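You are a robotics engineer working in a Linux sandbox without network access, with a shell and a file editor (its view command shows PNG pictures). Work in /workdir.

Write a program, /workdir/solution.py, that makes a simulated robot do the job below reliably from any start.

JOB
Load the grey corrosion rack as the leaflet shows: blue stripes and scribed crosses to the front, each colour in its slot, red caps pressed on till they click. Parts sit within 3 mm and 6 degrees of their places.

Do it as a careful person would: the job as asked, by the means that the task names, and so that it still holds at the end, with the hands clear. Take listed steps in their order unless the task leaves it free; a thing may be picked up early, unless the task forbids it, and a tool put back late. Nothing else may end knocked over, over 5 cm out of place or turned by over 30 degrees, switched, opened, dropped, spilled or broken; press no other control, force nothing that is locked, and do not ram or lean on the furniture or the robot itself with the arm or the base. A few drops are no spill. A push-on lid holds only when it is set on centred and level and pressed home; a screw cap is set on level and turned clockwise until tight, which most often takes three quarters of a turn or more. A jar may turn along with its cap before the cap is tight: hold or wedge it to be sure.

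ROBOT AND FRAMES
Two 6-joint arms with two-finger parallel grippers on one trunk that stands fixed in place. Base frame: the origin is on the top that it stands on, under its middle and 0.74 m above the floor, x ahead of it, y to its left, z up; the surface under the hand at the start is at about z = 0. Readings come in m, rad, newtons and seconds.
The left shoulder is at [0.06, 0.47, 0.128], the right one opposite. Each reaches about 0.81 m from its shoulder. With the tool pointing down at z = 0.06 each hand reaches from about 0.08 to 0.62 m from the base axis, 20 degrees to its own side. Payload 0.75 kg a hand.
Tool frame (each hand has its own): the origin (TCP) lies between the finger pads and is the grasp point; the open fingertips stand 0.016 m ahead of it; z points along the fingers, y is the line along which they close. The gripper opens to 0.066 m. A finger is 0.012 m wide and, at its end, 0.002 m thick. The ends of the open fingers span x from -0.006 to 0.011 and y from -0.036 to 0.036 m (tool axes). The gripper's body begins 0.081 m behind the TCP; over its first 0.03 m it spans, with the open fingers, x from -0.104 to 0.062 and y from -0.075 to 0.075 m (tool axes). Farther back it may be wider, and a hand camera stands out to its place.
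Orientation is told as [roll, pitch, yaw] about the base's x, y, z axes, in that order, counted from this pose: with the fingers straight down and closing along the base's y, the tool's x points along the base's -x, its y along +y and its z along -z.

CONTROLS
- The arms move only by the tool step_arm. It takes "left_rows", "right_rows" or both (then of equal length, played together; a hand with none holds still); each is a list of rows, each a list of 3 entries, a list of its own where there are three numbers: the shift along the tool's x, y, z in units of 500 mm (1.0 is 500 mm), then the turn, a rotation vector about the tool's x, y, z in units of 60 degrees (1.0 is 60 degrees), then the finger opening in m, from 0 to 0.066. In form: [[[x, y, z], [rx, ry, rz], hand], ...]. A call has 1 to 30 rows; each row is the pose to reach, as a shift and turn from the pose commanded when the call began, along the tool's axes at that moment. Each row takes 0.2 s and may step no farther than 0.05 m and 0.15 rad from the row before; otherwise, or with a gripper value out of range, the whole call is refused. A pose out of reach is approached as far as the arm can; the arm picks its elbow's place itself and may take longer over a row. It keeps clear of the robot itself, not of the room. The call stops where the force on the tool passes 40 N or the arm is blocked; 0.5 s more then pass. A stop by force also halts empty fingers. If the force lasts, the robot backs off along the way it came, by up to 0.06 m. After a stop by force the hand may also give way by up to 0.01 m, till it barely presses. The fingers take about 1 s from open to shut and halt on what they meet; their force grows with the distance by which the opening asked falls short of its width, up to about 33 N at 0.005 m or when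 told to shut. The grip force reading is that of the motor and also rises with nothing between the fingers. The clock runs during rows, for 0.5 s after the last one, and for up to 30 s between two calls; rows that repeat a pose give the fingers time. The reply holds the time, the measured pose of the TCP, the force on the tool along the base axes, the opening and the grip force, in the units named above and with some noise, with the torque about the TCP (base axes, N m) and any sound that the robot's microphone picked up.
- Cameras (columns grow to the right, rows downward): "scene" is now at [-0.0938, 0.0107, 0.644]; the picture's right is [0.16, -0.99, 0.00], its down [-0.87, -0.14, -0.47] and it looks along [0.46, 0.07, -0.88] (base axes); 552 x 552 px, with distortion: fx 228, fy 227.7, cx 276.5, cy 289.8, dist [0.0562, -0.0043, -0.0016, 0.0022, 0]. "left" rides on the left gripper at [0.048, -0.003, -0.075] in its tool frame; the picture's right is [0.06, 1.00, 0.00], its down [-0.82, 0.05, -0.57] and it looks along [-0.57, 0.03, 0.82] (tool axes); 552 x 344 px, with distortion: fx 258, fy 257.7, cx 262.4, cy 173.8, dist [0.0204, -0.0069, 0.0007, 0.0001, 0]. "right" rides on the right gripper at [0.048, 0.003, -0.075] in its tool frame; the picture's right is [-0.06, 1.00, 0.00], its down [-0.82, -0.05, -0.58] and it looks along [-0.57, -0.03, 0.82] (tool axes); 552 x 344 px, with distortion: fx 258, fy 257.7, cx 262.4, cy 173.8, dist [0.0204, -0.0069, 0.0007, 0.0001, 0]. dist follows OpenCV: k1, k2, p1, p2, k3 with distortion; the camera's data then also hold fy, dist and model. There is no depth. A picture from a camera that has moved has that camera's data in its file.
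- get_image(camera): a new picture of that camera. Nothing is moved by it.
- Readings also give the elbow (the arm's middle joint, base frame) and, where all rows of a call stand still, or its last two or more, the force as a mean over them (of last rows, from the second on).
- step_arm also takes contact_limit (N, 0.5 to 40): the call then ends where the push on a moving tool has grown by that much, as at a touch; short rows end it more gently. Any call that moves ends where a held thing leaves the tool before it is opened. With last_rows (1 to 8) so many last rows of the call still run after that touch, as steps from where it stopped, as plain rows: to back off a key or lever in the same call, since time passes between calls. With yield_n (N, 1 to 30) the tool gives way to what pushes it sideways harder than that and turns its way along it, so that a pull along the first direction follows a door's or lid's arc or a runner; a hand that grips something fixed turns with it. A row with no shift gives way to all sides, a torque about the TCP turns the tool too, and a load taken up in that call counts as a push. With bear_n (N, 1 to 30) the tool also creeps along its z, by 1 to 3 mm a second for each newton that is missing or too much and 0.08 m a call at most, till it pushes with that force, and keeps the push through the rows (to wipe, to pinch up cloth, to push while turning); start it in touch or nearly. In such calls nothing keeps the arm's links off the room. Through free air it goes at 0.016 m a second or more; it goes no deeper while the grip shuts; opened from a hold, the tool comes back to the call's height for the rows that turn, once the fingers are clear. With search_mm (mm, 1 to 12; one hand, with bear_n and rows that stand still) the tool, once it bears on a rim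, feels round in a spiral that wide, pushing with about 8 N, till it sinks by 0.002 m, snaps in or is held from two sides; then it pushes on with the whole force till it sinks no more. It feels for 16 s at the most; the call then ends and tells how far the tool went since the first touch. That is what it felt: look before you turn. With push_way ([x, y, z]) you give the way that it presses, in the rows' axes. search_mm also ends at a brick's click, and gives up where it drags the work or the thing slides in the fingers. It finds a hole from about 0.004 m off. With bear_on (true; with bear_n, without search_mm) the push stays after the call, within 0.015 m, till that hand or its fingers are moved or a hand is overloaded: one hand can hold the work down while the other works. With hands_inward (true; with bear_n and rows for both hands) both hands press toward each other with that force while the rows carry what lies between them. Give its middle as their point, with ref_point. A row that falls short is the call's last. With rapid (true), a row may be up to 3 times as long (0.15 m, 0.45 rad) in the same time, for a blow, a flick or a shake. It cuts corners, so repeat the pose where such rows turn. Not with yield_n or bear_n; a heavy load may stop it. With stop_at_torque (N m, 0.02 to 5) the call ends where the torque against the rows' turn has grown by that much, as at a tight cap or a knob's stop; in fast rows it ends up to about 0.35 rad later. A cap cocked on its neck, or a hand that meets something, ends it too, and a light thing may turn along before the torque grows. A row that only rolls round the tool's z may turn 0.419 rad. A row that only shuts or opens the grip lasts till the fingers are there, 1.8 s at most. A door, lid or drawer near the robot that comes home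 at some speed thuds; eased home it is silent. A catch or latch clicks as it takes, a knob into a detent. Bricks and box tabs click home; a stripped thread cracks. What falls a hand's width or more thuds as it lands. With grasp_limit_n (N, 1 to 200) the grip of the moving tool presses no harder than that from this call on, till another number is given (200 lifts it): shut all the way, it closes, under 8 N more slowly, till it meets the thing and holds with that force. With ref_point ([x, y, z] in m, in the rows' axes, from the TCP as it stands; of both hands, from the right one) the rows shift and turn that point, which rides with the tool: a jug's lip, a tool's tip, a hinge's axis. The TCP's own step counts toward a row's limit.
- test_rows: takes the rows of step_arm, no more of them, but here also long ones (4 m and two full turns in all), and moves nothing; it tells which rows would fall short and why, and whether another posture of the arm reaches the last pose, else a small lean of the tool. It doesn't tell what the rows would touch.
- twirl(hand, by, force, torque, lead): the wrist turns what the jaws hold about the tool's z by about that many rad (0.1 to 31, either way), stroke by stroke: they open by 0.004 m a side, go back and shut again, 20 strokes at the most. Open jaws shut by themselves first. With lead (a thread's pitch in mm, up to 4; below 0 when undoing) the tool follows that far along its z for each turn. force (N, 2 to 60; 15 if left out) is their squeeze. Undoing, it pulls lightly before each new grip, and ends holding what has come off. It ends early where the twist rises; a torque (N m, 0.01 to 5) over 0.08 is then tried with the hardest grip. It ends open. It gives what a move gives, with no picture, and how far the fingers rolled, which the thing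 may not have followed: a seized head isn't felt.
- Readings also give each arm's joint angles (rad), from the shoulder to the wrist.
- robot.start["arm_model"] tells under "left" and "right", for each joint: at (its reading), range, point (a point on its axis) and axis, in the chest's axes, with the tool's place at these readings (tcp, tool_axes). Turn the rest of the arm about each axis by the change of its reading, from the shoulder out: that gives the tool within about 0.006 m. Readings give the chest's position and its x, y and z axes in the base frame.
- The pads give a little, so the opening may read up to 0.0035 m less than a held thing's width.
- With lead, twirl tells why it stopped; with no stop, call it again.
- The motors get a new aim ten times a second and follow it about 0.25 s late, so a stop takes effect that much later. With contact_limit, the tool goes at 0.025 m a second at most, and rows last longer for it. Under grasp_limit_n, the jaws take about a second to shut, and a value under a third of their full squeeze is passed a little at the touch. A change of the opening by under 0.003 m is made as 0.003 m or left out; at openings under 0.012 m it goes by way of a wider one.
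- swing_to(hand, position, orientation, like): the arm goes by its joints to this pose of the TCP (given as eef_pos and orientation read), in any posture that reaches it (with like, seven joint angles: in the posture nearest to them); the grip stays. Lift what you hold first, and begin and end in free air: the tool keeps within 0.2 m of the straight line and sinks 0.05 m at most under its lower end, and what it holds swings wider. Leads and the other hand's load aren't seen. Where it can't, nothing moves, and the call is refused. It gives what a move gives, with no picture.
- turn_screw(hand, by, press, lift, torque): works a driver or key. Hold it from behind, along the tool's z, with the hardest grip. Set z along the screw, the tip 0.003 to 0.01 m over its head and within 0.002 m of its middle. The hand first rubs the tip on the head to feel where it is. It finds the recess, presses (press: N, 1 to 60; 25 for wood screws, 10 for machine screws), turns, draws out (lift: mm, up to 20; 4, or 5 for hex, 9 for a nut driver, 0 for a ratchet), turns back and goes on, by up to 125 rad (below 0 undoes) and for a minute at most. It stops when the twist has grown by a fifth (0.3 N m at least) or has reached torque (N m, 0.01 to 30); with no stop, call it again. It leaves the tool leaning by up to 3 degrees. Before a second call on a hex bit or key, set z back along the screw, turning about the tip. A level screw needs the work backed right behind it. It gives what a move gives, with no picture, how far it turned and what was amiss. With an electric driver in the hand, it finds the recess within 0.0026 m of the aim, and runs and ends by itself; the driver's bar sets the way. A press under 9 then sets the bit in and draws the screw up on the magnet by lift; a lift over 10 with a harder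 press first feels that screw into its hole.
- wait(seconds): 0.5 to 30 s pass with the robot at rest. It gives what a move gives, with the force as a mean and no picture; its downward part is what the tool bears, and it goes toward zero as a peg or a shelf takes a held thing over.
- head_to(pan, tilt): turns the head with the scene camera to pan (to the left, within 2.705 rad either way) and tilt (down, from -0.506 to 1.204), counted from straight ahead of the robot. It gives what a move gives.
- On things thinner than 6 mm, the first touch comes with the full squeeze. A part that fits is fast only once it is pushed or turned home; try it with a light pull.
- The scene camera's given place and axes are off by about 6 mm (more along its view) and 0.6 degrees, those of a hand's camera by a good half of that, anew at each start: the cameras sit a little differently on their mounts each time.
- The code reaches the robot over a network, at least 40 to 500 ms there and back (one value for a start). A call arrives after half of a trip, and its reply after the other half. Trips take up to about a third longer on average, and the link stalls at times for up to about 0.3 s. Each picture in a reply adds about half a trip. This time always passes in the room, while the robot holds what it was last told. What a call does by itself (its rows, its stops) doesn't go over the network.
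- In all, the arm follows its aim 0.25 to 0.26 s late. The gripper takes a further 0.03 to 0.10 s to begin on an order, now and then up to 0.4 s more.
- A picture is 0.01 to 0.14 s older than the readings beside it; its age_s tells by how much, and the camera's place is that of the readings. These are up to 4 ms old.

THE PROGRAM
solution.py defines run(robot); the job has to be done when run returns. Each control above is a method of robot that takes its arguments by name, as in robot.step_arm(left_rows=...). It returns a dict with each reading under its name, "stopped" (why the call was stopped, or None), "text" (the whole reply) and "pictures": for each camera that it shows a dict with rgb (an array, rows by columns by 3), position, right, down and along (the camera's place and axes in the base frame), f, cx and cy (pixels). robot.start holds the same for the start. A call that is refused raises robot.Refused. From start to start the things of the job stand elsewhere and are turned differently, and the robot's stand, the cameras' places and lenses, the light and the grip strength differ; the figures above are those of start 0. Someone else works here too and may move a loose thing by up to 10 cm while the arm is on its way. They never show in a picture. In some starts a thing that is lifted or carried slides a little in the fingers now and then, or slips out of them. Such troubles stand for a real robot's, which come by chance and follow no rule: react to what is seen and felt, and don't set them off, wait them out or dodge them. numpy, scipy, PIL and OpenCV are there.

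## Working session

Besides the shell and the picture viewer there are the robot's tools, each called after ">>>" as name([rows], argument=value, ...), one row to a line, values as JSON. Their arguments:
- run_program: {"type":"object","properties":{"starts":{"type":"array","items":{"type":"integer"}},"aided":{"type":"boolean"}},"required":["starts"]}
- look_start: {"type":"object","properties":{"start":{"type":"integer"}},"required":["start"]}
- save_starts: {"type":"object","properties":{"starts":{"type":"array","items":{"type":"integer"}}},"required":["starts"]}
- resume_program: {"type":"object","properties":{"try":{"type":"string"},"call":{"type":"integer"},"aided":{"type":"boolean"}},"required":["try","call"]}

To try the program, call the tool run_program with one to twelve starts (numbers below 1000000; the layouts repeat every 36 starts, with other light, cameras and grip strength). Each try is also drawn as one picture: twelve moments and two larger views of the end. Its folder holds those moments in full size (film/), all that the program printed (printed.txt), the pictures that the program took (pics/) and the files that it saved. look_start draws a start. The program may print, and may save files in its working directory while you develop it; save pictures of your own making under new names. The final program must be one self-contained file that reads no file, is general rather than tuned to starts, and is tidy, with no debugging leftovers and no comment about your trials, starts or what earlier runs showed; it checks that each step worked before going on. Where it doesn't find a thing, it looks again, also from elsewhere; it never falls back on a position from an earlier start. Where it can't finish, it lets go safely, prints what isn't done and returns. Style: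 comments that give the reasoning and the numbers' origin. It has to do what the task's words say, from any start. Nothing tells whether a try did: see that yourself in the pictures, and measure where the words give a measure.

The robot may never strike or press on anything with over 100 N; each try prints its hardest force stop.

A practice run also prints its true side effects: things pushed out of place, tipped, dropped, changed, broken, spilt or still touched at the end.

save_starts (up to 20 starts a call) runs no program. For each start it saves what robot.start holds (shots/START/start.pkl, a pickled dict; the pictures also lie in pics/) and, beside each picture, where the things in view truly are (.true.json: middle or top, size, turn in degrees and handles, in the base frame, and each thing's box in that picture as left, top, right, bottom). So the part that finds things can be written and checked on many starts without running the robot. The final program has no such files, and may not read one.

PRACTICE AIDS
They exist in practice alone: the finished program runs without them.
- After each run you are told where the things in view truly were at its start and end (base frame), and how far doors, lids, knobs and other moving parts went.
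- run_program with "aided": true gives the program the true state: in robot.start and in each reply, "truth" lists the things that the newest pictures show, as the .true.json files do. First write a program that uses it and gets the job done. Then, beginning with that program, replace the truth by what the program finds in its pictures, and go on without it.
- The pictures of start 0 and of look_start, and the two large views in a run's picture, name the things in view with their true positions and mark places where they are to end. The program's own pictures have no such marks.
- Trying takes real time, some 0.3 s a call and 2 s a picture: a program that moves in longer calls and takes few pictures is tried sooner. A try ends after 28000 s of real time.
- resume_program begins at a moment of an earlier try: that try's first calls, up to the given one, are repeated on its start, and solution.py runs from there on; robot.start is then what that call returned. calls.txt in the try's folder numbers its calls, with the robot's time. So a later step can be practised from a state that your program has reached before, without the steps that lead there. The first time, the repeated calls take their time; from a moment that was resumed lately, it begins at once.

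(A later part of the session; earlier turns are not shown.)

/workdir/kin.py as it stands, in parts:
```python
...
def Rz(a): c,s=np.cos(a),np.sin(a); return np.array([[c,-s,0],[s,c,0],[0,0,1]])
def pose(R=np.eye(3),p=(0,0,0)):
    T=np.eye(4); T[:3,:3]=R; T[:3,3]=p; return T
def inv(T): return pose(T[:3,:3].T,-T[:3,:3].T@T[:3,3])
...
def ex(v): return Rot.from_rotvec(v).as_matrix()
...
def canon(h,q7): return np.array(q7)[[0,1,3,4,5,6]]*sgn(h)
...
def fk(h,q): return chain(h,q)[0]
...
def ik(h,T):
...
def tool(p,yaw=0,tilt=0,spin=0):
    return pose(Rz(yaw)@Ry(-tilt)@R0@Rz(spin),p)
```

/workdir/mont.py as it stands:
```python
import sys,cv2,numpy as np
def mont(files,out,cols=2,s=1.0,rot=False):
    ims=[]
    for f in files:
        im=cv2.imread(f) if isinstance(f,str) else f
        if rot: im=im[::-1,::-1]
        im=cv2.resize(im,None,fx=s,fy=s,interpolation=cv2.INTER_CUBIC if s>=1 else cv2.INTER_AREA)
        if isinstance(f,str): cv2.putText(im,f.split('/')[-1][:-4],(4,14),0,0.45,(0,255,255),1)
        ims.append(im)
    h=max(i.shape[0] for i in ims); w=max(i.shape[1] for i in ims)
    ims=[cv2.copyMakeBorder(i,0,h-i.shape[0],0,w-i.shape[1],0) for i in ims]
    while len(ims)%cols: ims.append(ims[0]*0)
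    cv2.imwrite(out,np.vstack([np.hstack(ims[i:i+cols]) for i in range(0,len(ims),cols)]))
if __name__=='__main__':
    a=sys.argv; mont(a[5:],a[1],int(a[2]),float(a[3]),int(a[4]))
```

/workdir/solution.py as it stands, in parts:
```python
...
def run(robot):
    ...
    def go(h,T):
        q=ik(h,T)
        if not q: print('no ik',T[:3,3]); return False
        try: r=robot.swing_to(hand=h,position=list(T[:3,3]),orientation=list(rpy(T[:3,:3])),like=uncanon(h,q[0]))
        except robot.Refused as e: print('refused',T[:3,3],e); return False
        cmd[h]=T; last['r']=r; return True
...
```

```bash
cd /workdir; python3 - <<'E'
import pickle,numpy as np,cv2
from kin import *
from mont import mont
np.set_printoptions(precision=2,suppress=True,linewidth=170)
L=pickle.load(open('runs/005_start0/log.pkl','rb'))
for i,e in enumerate(L):
    h=e['cam'];r=e['r']
    if e['tag']=='step' or (e['tag']=='rack' and i%5==0):
        q=canon(h,r[h+'_joint angles']); T=fk(h,q); qc=ik(h,e['cmd'][h])[0]
        print(i,e['tag'],'cmd',e['cmd'][h][:3,3]*1e3,'meas-cmd',(np.array(r[h+'_eef_pos'])-e['cmd'][h][:3,3])*1e3,'fk-meas',(T[:3,3]-r[h+'_eef_pos'])*1e3,'dq',(q-qc)*1e3,r[h+'_ft_force'])
mont([e['pic']['rgb'][...,::-1] for e in L if e['tag']=='gripper']+[L[-10]['pic']['rgb'][...,::-1]],'v/a.png',3,1,True)
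E
```

```text
0 rack cmd [435.89 159.4  119.44] meas-cmd [-3.69  2.3  -7.04] fk-meas [ 0.06 -0.22 -0.67] dq [-1.89  8.   12.65  3.42  3.86 -3.25] [-8.1, 4.9, -0.3]
5 rack cmd [237.94 238.32 249.64] meas-cmd [ 0.96 -1.62 -5.74] fk-meas [ 0.08 -0.3   0.05] dq [ 1.54 16.58  2.67 -3.25 -3.66  3.19] [4.4, -5.9, 1.7]
10 rack cmd [457.56 182.76 255.  ] meas-cmd [-0.76 -0.76 -6.1 ] fk-meas [ 0.12 -0.58 -1.18] dq [-2.26  7.09 13.52 -1.92 -3.67  0.2 ] [-12.0, 7.9, -7.4]
15 rack cmd [272.66  99.43 265.  ] meas-cmd [-0.16  1.17 -5.9 ] fk-meas [ 0.11 -0.65 -0.56] dq [-0.43  4.75 15.19  1.91 -5.16  0.68] [-4.9, 8.3, -5.7]
20 rack cmd [310.7   70.92 247.27] meas-cmd [ 0.6   0.78 -6.57] fk-meas [ 0.25  0.14 -0.49] dq [ 1.61  7.98 11.35  2.36 -1.09 -3.99] [-7.4, 10.1, -5.4]
25 rack cmd [369.14 229.05 161.18] meas-cmd [-1.14  0.25 -2.08] fk-meas [ 0.16 -0.12 -0.39] dq [-0.51  7.99 -2.19 -1.7   8.3  -1.82] [0.5, -1.1, 3.6]
27 step cmd [331.32 207.14 139.49] meas-cmd [-1.62  1.36 -9.69] fk-meas [ 0.45 -0.59  0.01] dq [-0.62 22.42  3.94 -0.3   1.89 -0.43] [1.6, -2.4, -2.4]
28 step cmd [332.32 207.14 139.49] meas-cmd [-2.32  1.06 -9.29] fk-meas [ 0.15 -0.29  0.36] dq [-2.59 18.2   6.72 -0.09  1.39 -2.48] [-0.1, -0.4, -2.0]
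29 step cmd [333.32 207.14 139.49] meas-cmd [-2.92  1.26 -8.59] fk-meas [ 0.55 -0.5   0.26] dq [-3.55 15.98  7.51  1.12  0.89 -2.52] [-0.2, -0.7, -2.1]
30 step cmd [335.32 207.14 139.49] meas-cmd [-3.72  1.96 -8.29] fk-meas [ 0.4  -0.12 -0.04] dq [-3.44 11.52 13.11  1.54 -0.15 -4.59] [-0.9, 1.7, -0.8]
31 step cmd [337.32 207.14 139.49] meas-cmd [-3.02  2.56 -6.49] fk-meas [ 0.05 -0.38 -0.34] dq [-2.3   7.04 13.75  1.95 -1.2  -1.62] [-4.8, 2.6, -2.3]
32 step cmd [336.32 207.14 139.49] meas-cmd [-1.72  2.36 -6.39] fk-meas [ 0.16 -0.58  0.17] dq [-0.38  9.28  8.93  1.75 -0.67  0.39] [-1.8, 2.3, -0.5]
33 step cmd [335.32 207.14 139.49] meas-cmd [-0.92  2.16 -6.49] fk-meas [ 0.36 -0.38  0.27] dq [ 1.56 11.52  6.11  1.54 -0.15  2.41] [2.1, -1.8, 1.7]
34 step cmd [334.32 207.14 139.49] meas-cmd [-0.22  2.16 -6.69] fk-meas [ 0.66 -0.38  0.47] dq [ 3.5  13.75  3.3   1.33  0.37  2.44] [2.4, -0.6, -0.1]
35 step cmd [332.32 207.14 139.49] meas-cmd [-0.22  0.86 -6.99] fk-meas [ 0.27 -0.45  0.15] dq [ 0.41 18.2  -0.28  0.91  2.39  1.52] [3.8, -3.3, 0.1]
36 step cmd [330.32 207.14 139.49] meas-cmd [ 0.68  1.26 -7.89] fk-meas [-0.18 -0.36 -0.45] dq [ 2.35 22.64 -0.82  0.49  3.38  3.63] [5.0, -4.6, 0.5]
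37 step cmd [330.32 208.14 139.49] meas-cmd [-0.32  1.06 -8.79] fk-meas [ 0.12 -0.47 -0.36] dq [ 0.37 23.85  0.42  0.69  2.98  1.6 ] [5.2, -5.6, 1.0]
38 step cmd [330.32 209.14 139.49] meas-cmd [-0.82  0.46 -9.29] fk-meas [-0.01 -0.25 -0.  ] dq [-1.61 24.06  0.67  0.89  3.58 -0.43] [6.5, -6.2, 0.1]
39 step cmd [330.32 210.14 139.49] meas-cmd [-1.62  0.46 -9.79] fk-meas [-0.04 -0.42  0.06] dq [-3.61 24.27  1.93  1.09  4.17 -2.48] [6.3, -6.8, -0.3]
40 step cmd [330.32 212.14 139.49] meas-cmd [-2.02  0.26 -9.49] fk-meas [ 0.2   0.04 -0.44] dq [-3.62 23.67  3.49  1.49  3.33 -4.6 ] [6.0, -6.0, 0.8]
41 step cmd [330.32 214.14 139.49] meas-cmd [-1.42  0.96 -9.89] fk-meas [ 0.11 -0.56 -0.01] dq [-2.66 24.05  3.08  1.9   2.46 -1.75] [7.0, -6.4, 0.0]
42 step cmd [330.32 213.14 139.49] meas-cmd [-1.52  2.06 -9.69] fk-meas [ 0.21 -0.66  0.16] dq [-0.63 20.86  5.78  1.69  1.9   0.33] [5.8, -4.3, -1.0]
43 step cmd [330.32 212.14 139.49] meas-cmd [-1.52  2.86 -9.29] fk-meas [ 0.21 -0.46 -0.24] dq [ 1.38 18.67  8.49  1.49  1.33  2.4 ] [2.5, -1.6, -2.3]
44 step cmd [330.32 211.14 139.49] meas-cmd [-1.72  3.36 -8.59] fk-meas [-0.11 -0.5  -0.2 ] dq [ 1.39 14.47 11.2   1.29  0.75  2.47] [0.1, -0.6, -1.6]
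45 step cmd [330.32 209.14 139.49] meas-cmd [-1.82  2.56 -6.69] fk-meas [-0.11 -0.2  -0.03] dq [ 0.39 10.06  9.67  0.89  1.58  1.57] [-2.9, 3.8, -2.6]
46 step cmd [330.32 207.14 139.49] meas-cmd [-2.52  3.16 -6.19] fk-meas [ 0.23 -0.02 -0.68] dq [ 1.35  7.64 13.18  0.49  0.38  1.63] [-4.2, 4.8, -1.2]
47 step cmd [330.32 207.14 140.49] meas-cmd [-2.42  2.56 -6.89] fk-meas [ 0.02 -0.37 -0.38] dq [-0.65  8.58 13.48  0.53 -2.87  1.52] [-1.2, 2.0, -1.8]
48 step cmd [330.32 207.14 141.49] meas-cmd [-2.32  2.36 -7.49] fk-meas [-0.15 -0.09 -0.51] dq [-0.65  9.52 14.79  0.57 -4.11  1.42] [-3.6, 3.2, -2.2]
49 step cmd [330.32 207.14 142.49] meas-cmd [-2.22  2.26 -7.29] fk-meas [ 0.29 -0.52  0.02] dq [-0.65 10.45 11.11  0.61 -2.36  1.31] [-3.3, 3.8, -2.6]
50 step cmd [330.32 207.14 144.49] meas-cmd [-2.32  2.56 -8.29] fk-meas [ 0.03 -0.43 -0.18] dq [-0.65 12.27 12.79  0.69 -1.86  1.1 ] [-2.2, 2.7, -3.6]
51 step cmd [330.32 207.14 146.49] meas-cmd [-2.12  2.26 -8.69] fk-meas [-0.13 -0.15 -0.37] dq [-0.65 14.06 12.51  0.77 -1.36  0.89] [-2.6, 2.3, -2.7]
52 step cmd [330.32 207.14 145.49] meas-cmd [-1.72  1.96 -7.19] fk-meas [-0.12 -0.26 -0.27] dq [-0.65 13.17  8.14  0.73  1.89  0.99] [-1.1, 1.6, -1.0]
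53 step cmd [330.32 207.14 144.49] meas-cmd [-1.62  1.86 -6.19] fk-meas [ 0.06 -0.45 -0.24] dq [-0.65 12.27  5.79  0.69  3.14  1.1 ] [-0.5, -0.5, 0.5]
54 step cmd [330.32 207.14 143.49] meas-cmd [-1.52  1.86 -5.19] fk-meas [-0.04 -0.45 -0.24] dq [-0.65 11.37  3.45  0.65  6.39  1.2 ] [0.6, -1.1, 1.0]
55 step cmd [330.32 207.14 141.49] meas-cmd [-0.92  0.96 -3.19] fk-meas [ 0.33 -0.55 -0.13] dq [-0.65  9.52 -1.21  0.57  5.89  1.42] [1.7, -1.5, 2.1]
56 step cmd [330.32 207.14 139.49] meas-cmd [-0.52  0.56 -1.89] fk-meas [ 0.02 -0.25 -0.26] dq [-0.65  7.64 -2.82  0.49  7.38  1.63] [0.6, -0.1, 2.7]
60 rack cmd [271.87 -99.41 192.18] meas-cmd [ -0.77   1.11 -11.18] fk-meas [-0.2   0.12 -0.45] dq [ 2.44 27.64 -1.82  3.09  7.29  7.8 ] [3.5, 9.1, 1.3]
65 rack cmd [ 395.07 -142.52  212.38] meas-cmd [  1.33   0.42 -13.88] fk-meas [ 0.56  0.13 -0.39] dq [ 0.71 30.56 -1.37 -6.1   3.94  3.79] [7.3, 6.3, 1.3]
70 rack cmd [211.64 -13.03 197.33] meas-cmd [-0.64 -2.27 -7.83] fk-meas [ 0.11  0.72 -0.05] dq [-1.32  6.36 14.88  4.27 -4.58 -3.89] [-1.4, -9.7, -2.0]
75 rack cmd [349.91 -38.71 154.92] meas-cmd [ -0.01  -0.19 -18.02] fk-meas [ 0.01  0.32 -0.67] dq [ 2.1  36.57 -1.3  -5.19  4.15  4.22] [8.2, 12.7, 1.8]
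```

View /workdir/v/a.png

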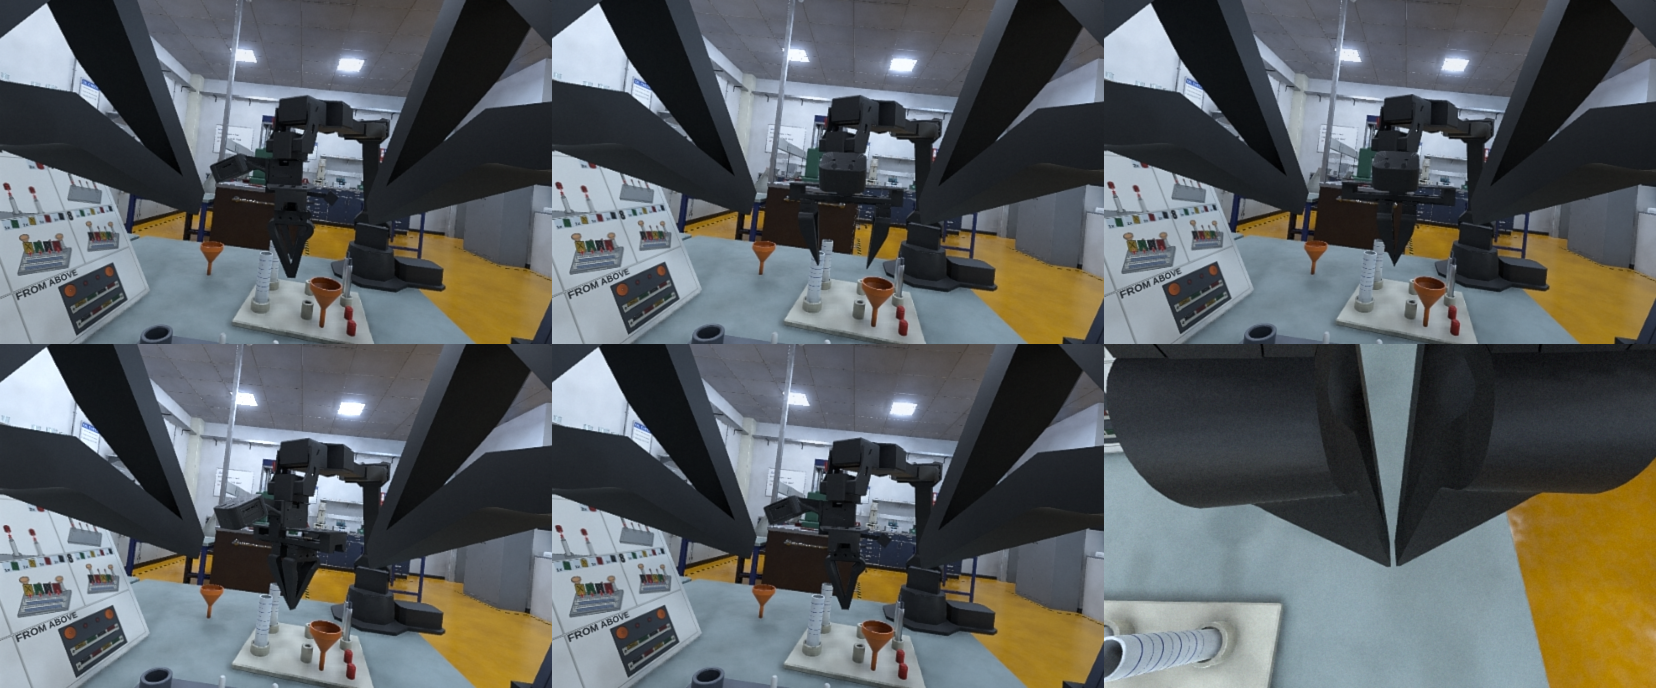

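```bash
cd /workdir
cat > vis.py <<'E'
import numpy as np, cv2
from kin import *
def tf(T,P): return P@T[:3,:3].T+T[:3,3]
class Shape:
    def __init__(s,step=.003):
        s.step=step; s.P=np.zeros((0,3)); s.D=np.zeros((0,3)); s.cones=[]; s.boxes=[]
    def add(s,P,D): s.P=np.vstack([s.P,P]); s.D=np.vstack([s.D,D]); return s
    def line(s,a,b,step=None):
        a,b=np.array(a,float),np.array(b,float); L=np.linalg.norm(b-a); n=max(2,int(L/(step or s.step)+.37))
        t=(np.arange(n)+.5)/n
        return s.add(a+t[:,None]*(b-a),np.tile((b-a)/L,(n,1)))
    def ring(s,x,y,z,r,n=24):
        a=np.arange(n)*2*np.pi/n; c,n_=np.cos(a),np.sin(a)
        return s.add(np.c_[x+r*c,y+r*n_,z+0*a],np.c_[-n_,c,0*a])
    def loop(s,pts,step=None):
        for a,b in zip(pts,list(pts[1:])+[pts[0]]): s.line(a,b,step)
        return s
    def rect(s,x0,x1,y0,y1,z,step=None): return s.loop([(x0,y0,z),(x1,y0,z),(x1,y1,z),(x0,y1,z)],step)
    def box(s,x0,x1,y0,y1,z0,z1,step=None,bottom=True):
        s.boxes.append((np.array([x0,y0,z0]),np.array([x1,y1,z1]))); s.rect(x0,x1,y0,y1,z1,step)
        if bottom: s.rect(x0,x1,y0,y1,z0,step)
        for x in (x0,x1):
            for y in (y0,y1): s.line((x,y,z0),(x,y,z1),step)
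        return s
    def cone(s,x,y,z0,r0,z1,r1,n=8): s.cones.append((x,y,z0,r0,z1,r1,n)); return s
    def edges(s,eye):
        P,D=[s.P],[s.D]
        for x,y,z0,r0,z1,r1,n in s.cones:
            d=eye[:2]-(x,y); k=(r1-r0)/(z1-z0); c=(r0+k*(eye[2]-z0))/max(np.hypot(*d),1e-9)
            t=(np.arange(n)[:,None]+.5)/max(n,1)
            for a in np.arctan2(d[1],d[0])+np.arccos(np.clip(c,-1,1))*np.array([1,-1]):
                u=np.array([np.cos(a),np.sin(a)]); A=np.r_[(x,y)+r0*u,z0]; B=np.r_[(x,y)+r1*u,z1]
                P.append(A+t*(B-A)+(0 if abs(c)<1 else 9)); D.append(np.tile((B-A)/np.linalg.norm(B-A),(n,1)))
        return np.vstack(P),np.vstack(D)
    def blocks(s,P,eye,grow=-.0003):
        d=eye-P; d=np.where(np.abs(d)<1e-9,1e-9,d); hit=np.zeros(len(P),bool)
        for lo,hi in s.boxes:
            a,b=(lo-grow-P)/d,(hi+grow-P)/d
            hit|=np.maximum(np.minimum(a,b).max(1),0)<np.minimum(np.maximum(a,b).min(1),1)
        for x,y,z0,r0,z1,r1,_ in s.cones:
            a,b=(z0-grow-P[:,2])/d[:,2],(z1+grow-P[:,2])/d[:,2]
            t0,t1=np.maximum(np.minimum(a,b),0),np.minimum(np.maximum(a,b),1)
            k=(r1-r0)/(z1-z0); o=P[:,:2]-(x,y); r=r0+grow+k*(P[:,2]-z0); dr=k*d[:,2]
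            A=(d[:,:2]**2).sum(1)-dr*dr; B=(o*d[:,:2]).sum(1)-r*dr; C=(o*o).sum(1)-r*r
            tm=np.clip(-B/np.where(np.abs(A)<1e-12,1e-12,A),t0,t1)
            hit|=(t0<t1)&(np.minimum.reduce([(A*t+2*B)*t+C for t in (t0,t1,tm)])<0)
        return hit
class View:
    def __init__(s,p):
        s.rgb=np.ascontiguousarray(p['rgb']); s.h,s.w=s.rgb.shape[:2]
        s.f=np.array([p['f'],p.get('fy',p['f'])]); s.c=np.array([p['cx'],p['cy']]); s.dist=np.array(p.get('dist',np.zeros(5)),float)
        U,_,V=np.linalg.svd(np.c_[p['right'],p['down'],p['along']]); s.read=pose(U@V,p['position']); s.T=s.read.copy()
        im=cv2.GaussianBlur(s.rgb.astype(np.float32),(0,0),.7); s.im=im
        s.gx=cv2.Sobel(im,-1,1,0,ksize=3,scale=1/8); s.gy=cv2.Sobel(im,-1,0,1,ksize=3,scale=1/8)
        s.free=np.ones((s.h,s.w),bool)
    def pix(s,P):
        z=np.maximum(P[...,2],1e-3); x,y=np.clip(P[...,0]/z,-2,2),np.clip(P[...,1]/z,-2,2); k1,k2,p1,p2,k3=s.dist; r=x*x+y*y
        g=1+r*(k1+r*(k2+r*k3))
        return np.stack([x*g+2*p1*x*y+p2*(r+2*x*x),y*g+p1*(r+2*y*y)+2*p2*x*y],-1)*s.f+s.c
    def project(s,P): return s.pix(tf(inv(s.T),np.asarray(P,float)))
    def rays(s,uv):
        K=np.array([[s.f[0],0,s.c[0]],[0,s.f[1],s.c[1]],[0,0,1]])
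        n=cv2.undistortPoints(np.array(uv,float).reshape(-1,1,2),K,s.dist)[:,0]
        return np.c_[n,np.ones(len(n))]@s.T[:3,:3].T
    def on_plane(s,uv,z):
        r=s.rays(uv); return s.T[:3,3]+r*((z-s.T[2,3])/r[:,2])[:,None]
    def sees(s,uv,m=3):
        u,v=np.round(uv[...,0]).astype(int),np.round(uv[...,1]).astype(int)
        return (u>=m)&(u<s.w-m)&(v>=m)&(v<s.h-m)&s.free[np.clip(v,0,s.h-1),np.clip(u,0,s.w-1)]
    def sample(s,im,uv):
        uv=uv.astype(np.float32); return cv2.remap(im,uv[...,0],uv[...,1],cv2.INTER_LINEAR,borderMode=cv2.BORDER_REPLICATE)
    def normals(s,P,D):
        uv=s.pix(P); t=s.pix(P+D*1e-4)-uv; L=np.linalg.norm(t,axis=1,keepdims=True)+1e-12
        return uv,t[:,::-1]/L*(1,-1)
    def profile(s,uv,n,offs):
        X=uv[:,None]+offs[None,:,None]*n[:,None]; t=n[:,None,::-1]*(1,-1); g=0
        for k in (-1,0,1):
            g=g+s.sample(s.gx,X+k*t)*n[:,None,:1]+s.sample(s.gy,X+k*t)*n[:,None,1:]
        return np.sqrt((g*g).mean(-1))/3*s.sees(X,1)
    def match(s,uv,n,reach,floor=1.5):
        offs=np.arange(-reach-1,reach+1.01,.5); g=s.profile(uv,n,offs); m=g[:,1:-1]
        peak=(m>=g[:,:-2])&(m>g[:,2:])&(g[:,:-2]>0)&(g[:,2:]>0)
        k=(peak*m/(m+6)*np.exp(-.5*(offs[1:-1]/(.7*reach))**2)).argmax(1); i=np.arange(len(k))
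        a,b,c=g[i,k],g[i,k+1],g[i,k+2]
        d=offs[k+1]+.25*(a-c)/np.minimum(a-2*b+c,-1e-6)
        return np.where(peak[i,k],d,0),peak[i,k]*b**2/(b**2+(2*floor)**2)*(b>floor)
    def shift_search(s,uv,n,reach,rolls=(0,)):
        # best shift and roll of a set of edge samples
        g=np.sqrt((s.gx**2+s.gy**2).mean(-1)); a=(s.gx**2-s.gy**2).mean(-1); b=(2*s.gx*s.gy).mean(-1)
        w=g/(g+3)/(g*g+1e-6)*s.free; A=cv2.GaussianBlur(a*w,(0,0),1.2); B=cv2.GaussianBlur(b*w,(0,0),1.2)
        pad=reach+2; A,B=[cv2.copyMakeBorder(x.astype(np.float32),2*pad,2*pad,2*pad,2*pad,0) for x in (A,B)]; best=(-9e9,)
        for r in rolls:
            R=Rz(r)[:2,:2]; U=np.round((uv-s.c)@R.T+s.c).astype(int); N=n@R.T; S=np.zeros((2*reach+1,)*2,np.float32)
            for (u,v),(x,y) in zip(U,N):
                if -pad<u<s.w+pad-1 and -pad<v<s.h+pad-1:
                    w=np.s_[v+2*pad-reach:v+2*pad+reach+1,u+2*pad-reach:u+2*pad+reach+1]
                    S+=A[w]*np.float32(x*x-y*y)+B[w]*np.float32(2*x*y)
            j=np.unravel_index(S.argmax(),S.shape)
            if S[j]>best[0]: best=(S[j],j[1]-reach,j[0]-reach,r)
        return best
def nudge(T,x): return T@pose(ex(x[3:6]),x[:3])
def visible(v,items,k):
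    sh,T=items[k]; eye=v.T[:3,3]; P,D=sh.edges(tf(inv(T),eye)); W=tf(T,P); ok=np.ones(len(P),bool)
    for o,To in items: Ti=inv(To); ok&=~o.blocks(tf(Ti,W),tf(Ti,eye))
    C=inv(v.T)@T; Pc=tf(C,P); uv,n=v.normals(Pc,D@C[:3,:3].T)
    return P,uv,n,ok&(Pc[:,2]>.02)
def draw(v,items,s=2,rot=True):
    im=cv2.resize(v.rgb[...,::-1],None,fx=s,fy=s,interpolation=cv2.INTER_CUBIC)
    for k in range(len(items)):
        P,uv,n,ok=visible(v,items,k); ok&=v.sees(uv)
        for u in np.round((uv[ok]+.5)*s-.5).astype(int): im[u[1],u[0]]=(0,255,0); im[u[1]+(s>2),u[0]]=(0,255,0)
    return np.ascontiguousarray(im[::-1,::-1]) if rot else im
E
cat > fitrack.py <<'E'
import pickle,sys
from vis import *
from mont import mont
from scipy.optimize import least_squares
np.set_printoptions(precision=2,suppress=True,linewidth=170)
def rack(d):
    W,D,H,px1,px2,py,pr,ph,sx,sy1,sy2,R1,r1,h1,R2,r2,h2=d*1e-3
    s=Shape(.005).box(-D/2,D/2,-W/2,W/2,0,H,bottom=False)
    for y in (1,-1):
        for x in (px1,px2): s.cone(x,y*py,H,pr,H+ph-.004,pr,8).ring(x,y*py,H,pr,12)
        for yy,R,r,h in ((sy1,R1,r1,h1),(sy2,R2,r2,h2)):
            s.cone(sx,y*yy,H,R,H+h,R).ring(sx,y*yy,H+h,R).ring(sx,y*yy,H+h,r).ring(sx,y*yy,H,R)
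    return s
d0=np.array([300,210,18,-72,-3,126,4,26,74,112,36,17,13,26,10.5,7,24.])
if __name__=='__main__':
    L=[e for e in pickle.load(open('runs/005_start0/log.pkl','rb')) if e['tag'] in('rack','step')]
    Tr=pose(Rz(0.0),(.379,.098,0)); sh=rack(d0)
    for h in ('left','right'):
        m=np.percentile([e['pic']['rgb'].max(-1) for e in L if e['cam']==h and e['tag']=='rack'],80,axis=0)<70
        m=cv2.dilate(m.astype(np.uint8),np.ones((5,5)))>0
        for e in L:
            if e['cam']==h: e['v']=View(e['pic']); e['v'].free=~m
    for e in L:
        v=e['v']; P,uv,n,ok=visible(v,[(sh,Tr)],0)
        b=v.shift_search(uv[ok],n[ok],35,np.arange(-.1,.101,.015)); print(np.array(b),end=' ')
        v.T=v.T@pose(ex([b[2]/258,-b[1]/258,0])@Rz(-b[3]))
    mont([draw(L[i]['v'],[(sh,Tr)],1) for i in (0,3,6,9,12,15,58,62,66)],'v/a.png',3)
    pickle.dump(L,open('v/L.pkl','wb'))
E
python3 fitrack.py
```

```text
[ 58.73 -26.    24.    -0.03] [146.6  -15.     2.     0.05] [130.11 -10.     4.    -0.03] [190.75 -14.     0.     0.04] [120.65 -14.     6.     0.04] [131.38 -10.     6.     0.06] [ 76.45 -13.    -7.     0.05] [111.51  -3.    -2.     0.04] [201.26 -15.     0.     0.02] [140.43 -16.    -1.     0.  ] [169.17 -10.     4.     0.  ] [228.77 -12.     3.     0.04] [118.27 -18.    -5.     0.04] [201.07 -11.     1.     0.02] [67.73  3.   -7.    0.1 ] [105.19  -6.    -1.     0.04] [92.52 -8.   -3.    0.06] [157.54 -14.    -5.     0.  ] [51.25 -6.   -2.    0.  ] [121.2   -6.     0.     0.02] [153.02  -2.    -5.     0.02] [143.72 -15.    -2.     0.02] [102.6  -13.     5.    -0.01] [ 63.72   7.   -17.     0.1 ] [176.5   -8.     0.     0.04] [149.61 -19.     3.     0.05] [ 96.28 -21.    -2.     0.02] [ 97.45 -22.    -2.     0.  ] [ 95.63 -21.    -2.     0.  ] [ 96.8 -21.   -2.    0.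 ] [ 95.13 -21.    -3.     0.  ] [ 93.76 -20.    -2.     0.02] [ 96.62 -20.    -2.     0.02] [ 92.33 -21.    -3.     0.  ] [ 92.8 -21.   -3.    0. ] [ 94.13 -20.    -2.     0.02] [ 96.47 -21.    -2.     0.02] [ 94.95 -21.    -3.     0.  ] [ 95.72 -21.    -2.     0.  ] [ 92.59 -21.    -2.     0.02] [ 90.27 -21.    -2.     0.02] [ 89.59 -21.    -2.     0.  ] [ 89.32 -21.    -2.     0.  ] [ 90.55 -21.    -2.     0.  ] [ 90.4 -21.   -3.    0. ] [ 93.62 -20.    -1.     0.02] [ 98.12 -21.    -2.     0.  ] [101.21 -21.    -2.     0.  ] [ 95.07 -21.    -2.     0.  ] [ 95.05 -20.    -2.     0.  ] [ 94.48 -20.    -1.     0.02] [ 94.84 -20.    -2.     0.  ] [ 99.98 -20.    -2.     0.02] [ 95.93 -20.    -2.     0.  ] [ 95.01 -20.    -3.     0.  ] [ 98.42 -20.    -3.     0.  ] [ 96.59 -20.    -2.     0.  ] [156.48  10.     1.     0.02] [191.11  12.     5.     0.05] [88.58  6.   -2.    0.02] [93.94 16.    3.    0.  ] [145.09  14.     6.     0.  ] [135.7  12.    0.    0. ] [206.82  10.     2.     0.04] [75.34 12.    4.    0.02] [162.41  10.    -3.     0.02] [137.23  19.     2.     0.  ] [185.73  11.     6.     0.  ] [73.61  3.    3.   -0.07] [163.29  11.    -1.     0.05] [76.97  7.    0.   -0.1 ] [108.61  21.     4.     0.02] [143.47  14.     4.    -0.01] [151.93  13.     2.     0.  ] [47.58 -2.    0.    0.  ] [146.06  20.     1.     0.04] 
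```

View /workdir/v/a.png

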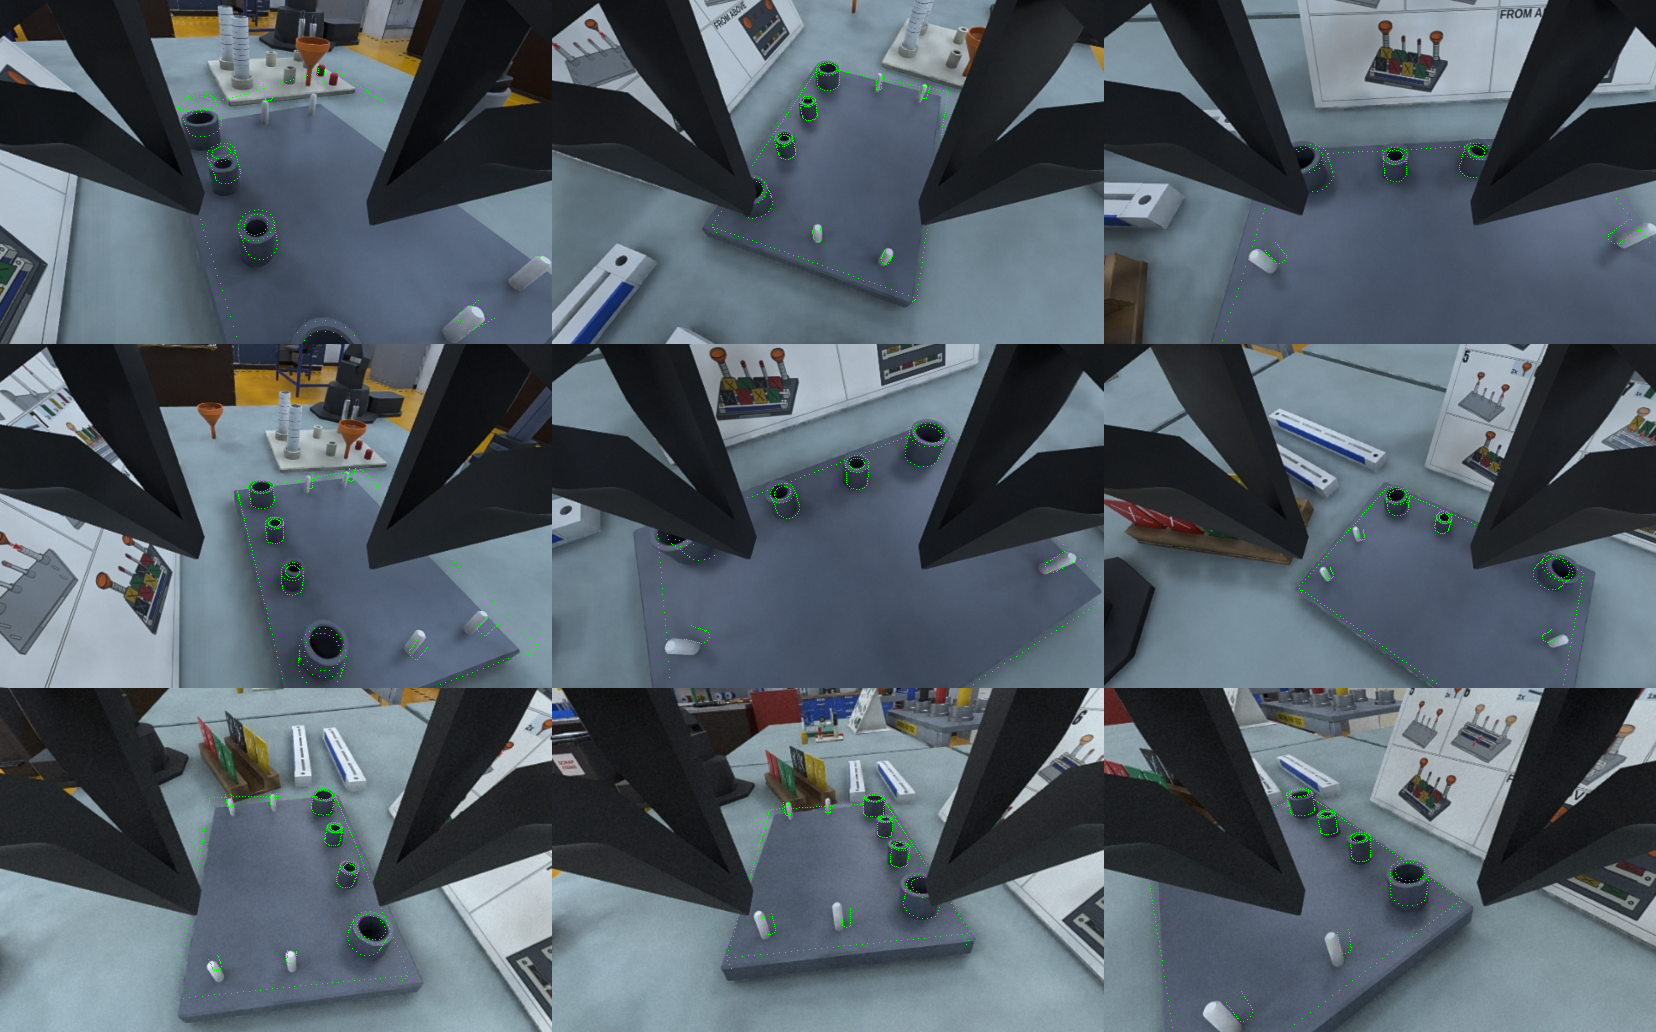

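```bash
cd /workdir; cat > bundle.py <<'E'
from vis import *
def bundle(build,d,sd,views,reaches,cam_sd=(.01,.05),keep=None,verbose=True,tukey=1.0):
    """build(d)-> items [(shape,T)], optimise d (prior sd) and camera poses"""
    d=np.array(d,float); d0=d.copy(); nd=len(d); sd=np.broadcast_to(sd,d.shape)
    csd=np.repeat(cam_sd,3)
    for reach in reaches:
        items=build(d); alts=[build(d+np.eye(nd)[j]*sd[j]*1e-3) for j in range(nd)]; blocks=[]
        for v in views:
            Js,rs,ws=[],[],[]; eye=v.T[:3,3]
            for k in range(len(items)):
                P,uv,n,ok=visible(v,items,k); ok&=v.sees(uv)
                if ok.sum()<1: continue
                W=tf(items[k][1],P[ok]); uv,n=uv[ok],n[ok]; r,w=v.match(uv,n,reach)
                J=np.zeros((len(r),nd+6))
                for j in range(nd):
                    sh,T=alts[j][k]; Pj=sh.edges(tf(inv(T),eye))[0]
                    if len(Pj)==len(P): J[:,j]=((v.project(tf(T,Pj[ok]))-uv)*n).sum(1)/1e-3
                for j in range(6): J[:,nd+j]=((v.pix(tf(inv(nudge(v.T,np.eye(6)[j]*1e-5)),W))-uv)*n).sum(1)/1e-5
                Js.append(J); rs.append(r); ws.append(w)
            blocks.append((np.vstack(Js),np.concatenate(rs),np.concatenate(ws)) if Js else (np.zeros((0,nd+6)),np.zeros(0),np.zeros(0)))
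        N=nd+6*len(views); x=np.zeros(N)
        for it in range(5):
            H=np.zeros((N,N)); g=np.zeros(N); H[range(nd),range(nd)]=1; g[:nd]=(d0-d)/sd; res=[]
            for i,(v,(J,r,w)) in enumerate(zip(views,blocks)):
                ix=np.r_[:nd,nd+6*i:nd+6*i+6]; e=r-J@x[ix]; c=max(reach/(2+it),.5)*tukey; ww=w/(1+(e/c)**2)**2/c**2*.3
                H[np.ix_(ix,ix)]+=J.T@(J*ww[:,None]); g[ix]+=J.T@(ww*r)
                E=inv(v.T)@getattr(v,'prior',v.read); ic=ix[nd:]; H[ic,ic]+=1/csd**2; g[ic]+=np.r_[E[:3,3],rv(E[:3,:3])]/csd**2
                v.stat=((w*(abs(e)<.7)).sum(),len(e)); res.append(e[w>.3])
                v.H=(J[:,nd:].T@(J[:,nd:]*ww[:,None]))
            x=np.linalg.solve(H,g)
        d+=x[:nd]*sd
        for i,v in enumerate(views): v.T=nudge(v.T,x[nd+6*i:nd+6*i+6])
        if verbose: print(reach,'med',round(np.median(abs(np.concatenate(res))),3),d)
    return d,np.sqrt(np.diag(np.linalg.inv(H))[:nd])*sd
E
cat > fit2.py <<'E'
from fitrack import *
from bundle import bundle
L=pickle.load(open('v/L.pkl','rb'))
Tr=pose(Rz(0.0),(.379,.098,0))
good=[1,2,3,4,5,8,9,10,11,12,13,15,17,19,20,21,24,25,57,58,61,62,63,65,66,67,69,72,73,75]
V=[L[i]['v'] for i in good]
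d=np.array([305,218,20,-78,-8,126,4,26,72,112,36,17,13,24,10.5,7,24.])
sd=np.ones(len(d))*5; sd[5]=.01
d,s=bundle(lambda d:[(rack(d),Tr)],d,sd,V,[14,12,10,8,8,6,5,4,3,3,2,2])
print(s); print([ (int(v.stat[0]),v.stat[1]) for v in V])
mont([draw(L[i]['v'],[(rack(d),Tr)],2)[100:600,200:950] for i in (9,12,58,62)],'v/a.png',2)
pickle.dump((L,d,good),open('v/L2.pkl','wb'))
E
python3 fit2.py
```

```text
14 med 1.025 [308.73 215.98  19.18 -76.75  -9.88 126.     1.31  26.    69.01 111.76  34.97  13.48  12.28  30.65   7.28   6.26  29.02]
12 med 0.576 [308.53 212.37  20.2  -78.13 -12.14 126.     0.14  26.    67.57 111.87  34.92  12.61  12.41  31.46   6.79   6.4   29.47]
10 med 0.456 [306.95 210.77  21.17 -77.35 -10.67 126.    -0.12  26.    67.08 111.38  34.77  12.45  12.36  31.38   6.62   6.39  29.33]
8 med 0.384 [308.48 211.79  19.63 -77.37 -10.43 126.    -0.03  26.    67.52 111.95  34.93  12.49  12.44  31.52   6.55   6.42  29.51]
8 med 0.382 [308.85 212.07  19.3  -77.02 -10.01 126.    -0.01  26.    67.67 112.1   34.98  12.51  12.46  31.55   6.56   6.42  29.53]
6 med 0.353 [308.75 212.02  19.17 -76.73  -9.73 126.    -0.03  26.    67.77 112.08  34.97  12.47  12.45  31.5    6.49   6.42  29.47]
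5 med 0.339 [308.64 211.96  19.14 -76.37  -9.58 126.    -0.02  26.    67.84 112.03  34.96  12.45  12.44  31.44   6.46   6.42  29.41]
4 med 0.322 [308.46 211.9   19.15 -76.17  -9.42 126.    -0.04  26.    67.9  111.97  34.94  12.43  12.43  31.39   6.43   6.41  29.36]
3 med 0.296 [308.31 211.83  19.15 -75.99  -9.19 126.    -0.03  26.    67.91 111.93  34.94  12.41  12.42  31.37   6.42   6.41  29.34]
3 med 0.296 [308.28 211.83  19.12 -75.99  -9.2  126.    -0.03  26.    67.9  111.94  34.94  12.41  12.42  31.39   6.42   6.41  29.36]
2 med 0.264 [308.16 211.76  19.07 -75.89  -9.03 126.    -0.03  26.    67.9  111.9   34.93  12.4   12.41  31.39   6.41   6.41  29.37]
2 med 0.259 [308.17 211.74  18.96 -75.91  -8.96 126.    -0.02  26.    67.88 111.91  34.92  12.4   12.41  31.43   6.4    6.41  29.42]
[0.72 0.5  1.79 0.37 0.37 0.01 0.18 5.   0.17 0.26 0.09 0.05 0.05 0.12 0.04 0.04 0.12]
[(260, 416), (328, 489), (284, 467), (292, 421), (249, 392), (299, 445), (308, 496), (309, 489), (309, 488), (233, 375), (309, 451), (216, 386), (320, 532), (255, 409), (240, 406), (326, 529), (286, 472), (275, 455), (309, 459), (340, 525), (220, 386), (317, 498), (328, 532), (336, 513), (304, 443), (329, 463), (350, 531), (220, 391), (310, 489), (272, 438)]
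```

View /workdir/v/a.png

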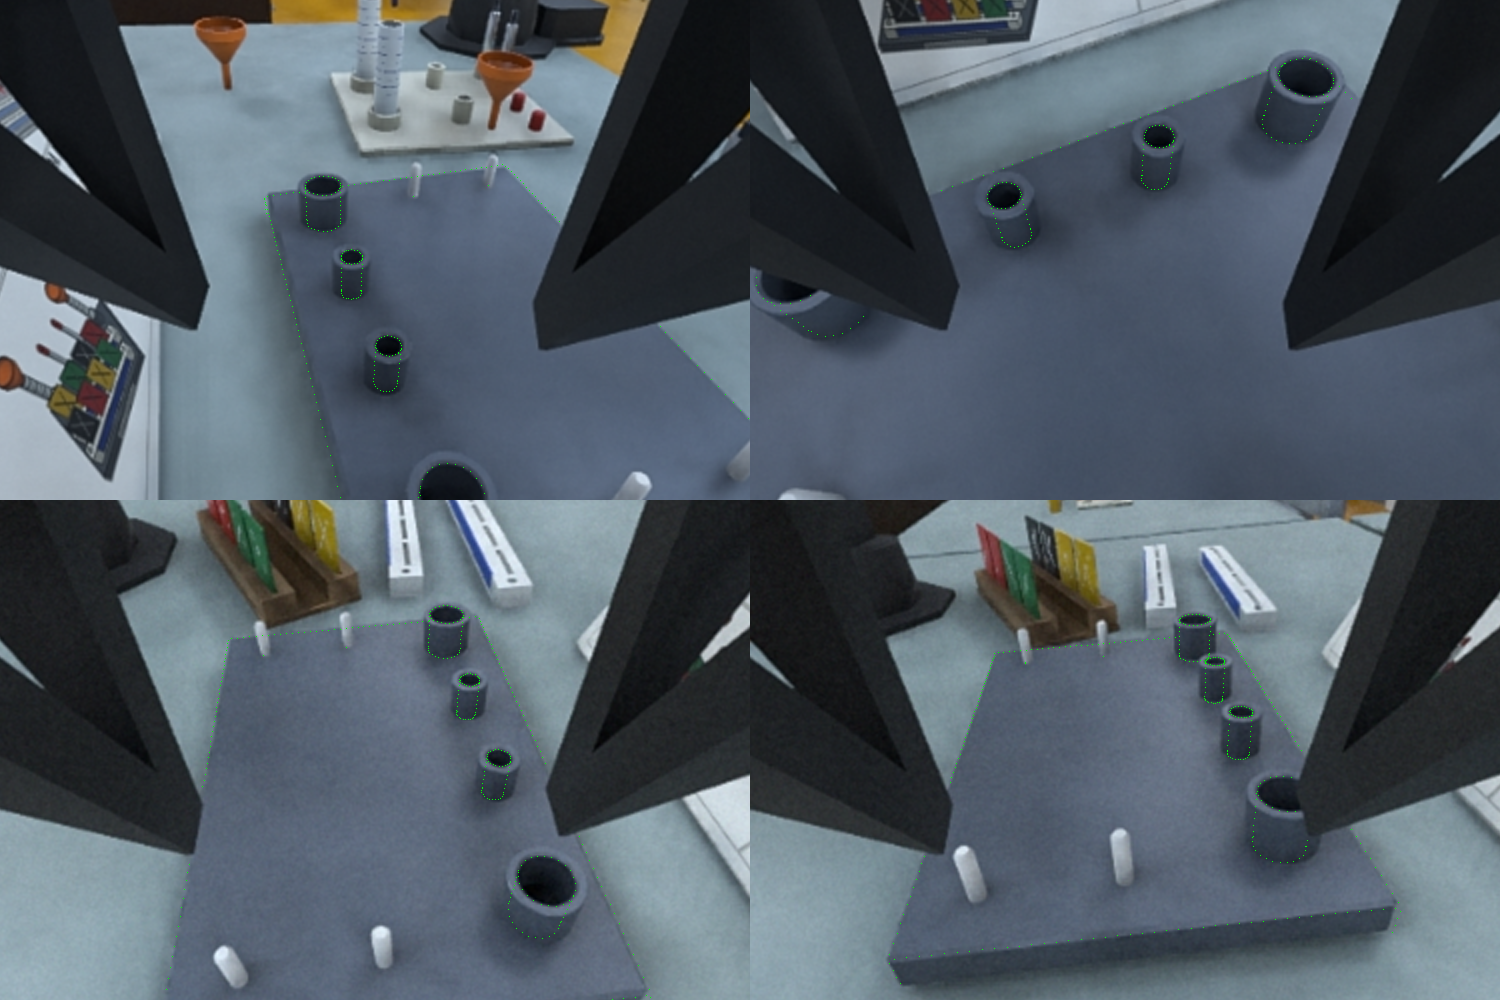

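```bash
cd /workdir; cat > fit3.py <<'E'
from fitrack import *
from bundle import bundle
L,d,good=pickle.load(open('v/L2.pkl','rb'))
Tr=pose(Rz(0.0),(.379,.098,0))
V=[L[i]['v'] for i in good]
d[[6,11,14]]=4,17,10.5; d[[13,16]]=28,28; d[2]=19
sd=np.ones(len(d))*5; sd[5]=.01; s0=sd.copy(); s0[[6,11,14,12,15]]=.01
d,s=bundle(lambda d:[(rack(d),Tr)],d,s0,V,[3,3,3,2.5,2,2],verbose=False); print(d)
d,s=bundle(lambda d:[(rack(d),Tr)],d,sd,V,[2,2,2,1.5,1.5,1.5],verbose=False); print(d)
print(s); print([ (int(v.stat[0]),v.stat[1]) for v in V])
mont([draw(L[i]['v'],[(rack(d),Tr)],3)[a:a+450,b:b+700] for i,a,b in ((9,350,500),(12,150,600),(58,570,450),(62,500,400))],'v/a.png',2)
pickle.dump((L,d,good),open('v/L3.pkl','wb'))
for i in good:
    e=L[i];v=e['v'];h=e['cam'];E=inv(v.read)@v.T
    print(i,canon(h,e['r'][h+'_joint angles']),'dp',(v.T[:3,3]-v.read[:3,3])*1e3,'dr base',np.degrees(v.read[:3,:3]@rv(E[:3,:3])))
E
python3 fit3.py
```

```text
[308.06 208.11  22.68 -71.89  -6.33 126.     4.    26.    69.22 111.24  34.78  17.    12.4   28.43  10.51   6.41  26.19]
[308.1  208.06  23.05 -71.8   -6.22 126.     3.99  26.    69.39 111.28  34.8   16.95  12.28  28.26  11.19   6.35  26.2 ]
[0.16 0.15 1.73 0.1  0.08 0.01 0.03 5.   0.08 0.06 0.04 0.03 0.04 0.09 0.03 0.04 0.09]
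[(300, 441), (377, 542), (359, 528), (319, 432), (297, 441), (353, 478), (345, 552), (399, 568), (421, 567), (298, 409), (367, 491), (316, 445), (411, 592), (334, 465), (333, 470), (374, 586), (349, 503), (362, 517), (366, 491), (431, 583), (320, 445), (406, 552), (395, 581), (411, 572), (319, 469), (390, 507), (424, 587), (315, 460), (374, 550), (323, 454)]
1 [-0.74 -0.22  1.97  0.02  1.1  -0.07] dp [13.46  0.68  1.72] dr base [-0.88  2.54  3.12]
2 [-0.5   0.66  0.62 -0.2   1.89  1.54] dp [19.07 10.17  1.34] dr base [-1.43  2.61  1.27]
3 [-0.64 -0.04  1.73 -0.02  1.45  0.72] dp [16.15  4.63  1.26] dr base [-1.27  2.74  2.77]
4 [-1.15  0.02  1.63  0.09  1.41 -0.77] dp [19.85  5.25  1.99] dr base [0.15 2.96 2.53]
5 [-0.98 -0.29  1.83  0.1   1.5  -0.7 ] dp [19.08  2.16  1.92] dr base [-0.48  3.17  2.43]
8 [-0.74  0.22  1.38 -0.01  1.56  0.51] dp [18.38  5.97  2.34] dr base [-0.94  3.    2.39]
9 [-0.44  0.45  1.11 -0.25  1.58  1.51] dp [17.92  7.93  1.93] dr base [-1.76  2.71  2.  ]
10 [-0.63  0.56  0.67  0.01  1.92  1.41] dp [19.51  9.37  0.27] dr base [-1.28  2.59  1.42]
11 [-0.85  0.3   1.14  0.11  1.87  0.74] dp [16.99  7.07  1.19] dr base [-0.55  2.26  2.07]
12 [-0.89  0.38  1.36 -0.01  1.46 -0.32] dp [18.24  3.65  4.81] dr base [-0.16  2.6   2.73]
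13 [-0.8   0.5   0.72  0.06  2.07  0.4 ] dp [19.18  7.13  2.31] dr base [-0.54  2.44  1.41]
15 [-1.07  0.26  1.13  0.06  1.77 -1.52] dp [21.53  4.8   2.39] dr base [-0.09  2.79  1.8 ]
17 [-0.31  0.24  1.25 -0.2   1.66  1.54] dp [18.25  5.67  0.47] dr base [-2.15  2.59  1.93]
19 [-1.19  0.43  0.99  0.26  1.71 -1.44] dp [21.89  4.51  1.73] dr base [0.23 2.86 2.18]
20 [-0.99  0.45  0.9  -0.05  1.83 -1.39] dp [23.34  4.14  4.52] dr base [0.01 3.08 1.63]
21 [-0.41  0.39  1.06 -0.2   1.74  1.64] dp [18.57  7.74  0.68] dr base [-1.85  2.62  1.78]
24 [-0.88  0.14  1.29 -0.01  1.8  -0.26] dp [17.66  1.32  4.03] dr base [0.09 2.67 2.13]
25 [-0.68  0.14  1.62  0.04  1.41  1.16] dp [17.54  6.92  1.32] dr base [-1.06  2.71  3.  ]
57 [ 1.07  0.33  1.14 -0.04  1.56  0.3 ] dp [20.12 -0.65 -4.36] dr base [-0.09  1.17  0.26]
58 [ 0.9   0.42  1.1   0.1   1.5  -0.62] dp [22.13 -0.12 -3.69] dr base [0.89 2.1  0.42]
61 [ 1.12  0.34  1.41 -0.02  1.28  0.19] dp [21.34 -0.41 -3.84] dr base [-0.08  1.3  -0.31]
62 [ 0.75  0.2   1.61  0.3   1.11 -0.91] dp [21.15  2.8  -1.72] dr base [ 1.18  2.01 -0.09]
63 [ 0.83  0.07  1.57  0.14  1.32 -0.56] dp [20.23  2.53 -3.12] dr base [0.85 1.74 0.06]
65 [ 0.66  0.22  1.43  0.27  1.27 -0.84] dp [21.31  2.73 -2.66] dr base [1.37 1.89 0.25]
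66 [ 0.89  0.28  1.57  0.04  0.96 -0.1 ] dp [23.31  0.59 -1.64] dr base [ 0.42  2.12 -0.55]
67 [ 1.24  0.    1.65 -0.14  1.26  0.5 ] dp [21.46  0.17 -5.15] dr base [-0.57  1.22 -0.34]
69 [ 0.65  0.18  1.48  0.23  1.34 -0.94] dp [20.96  2.92 -3.23] dr base [1.47 2.04 0.2 ]
72 [ 1.05  0.5   1.14  0.    1.47 -0.03] dp [20.55 -0.72 -3.44] dr base [ 0.16  1.31 -0.  ]
73 [ 0.87  0.26  1.54  0.23  1.07 -0.65] dp [21.13  1.79 -2.45] dr base [ 0.88  1.79 -0.19]
75 [ 0.98  0.5   1.16 -0.01  1.36  0.  ] dp [21.44 -0.31 -2.42] dr base [ 0.15  1.48 -0.14]
```

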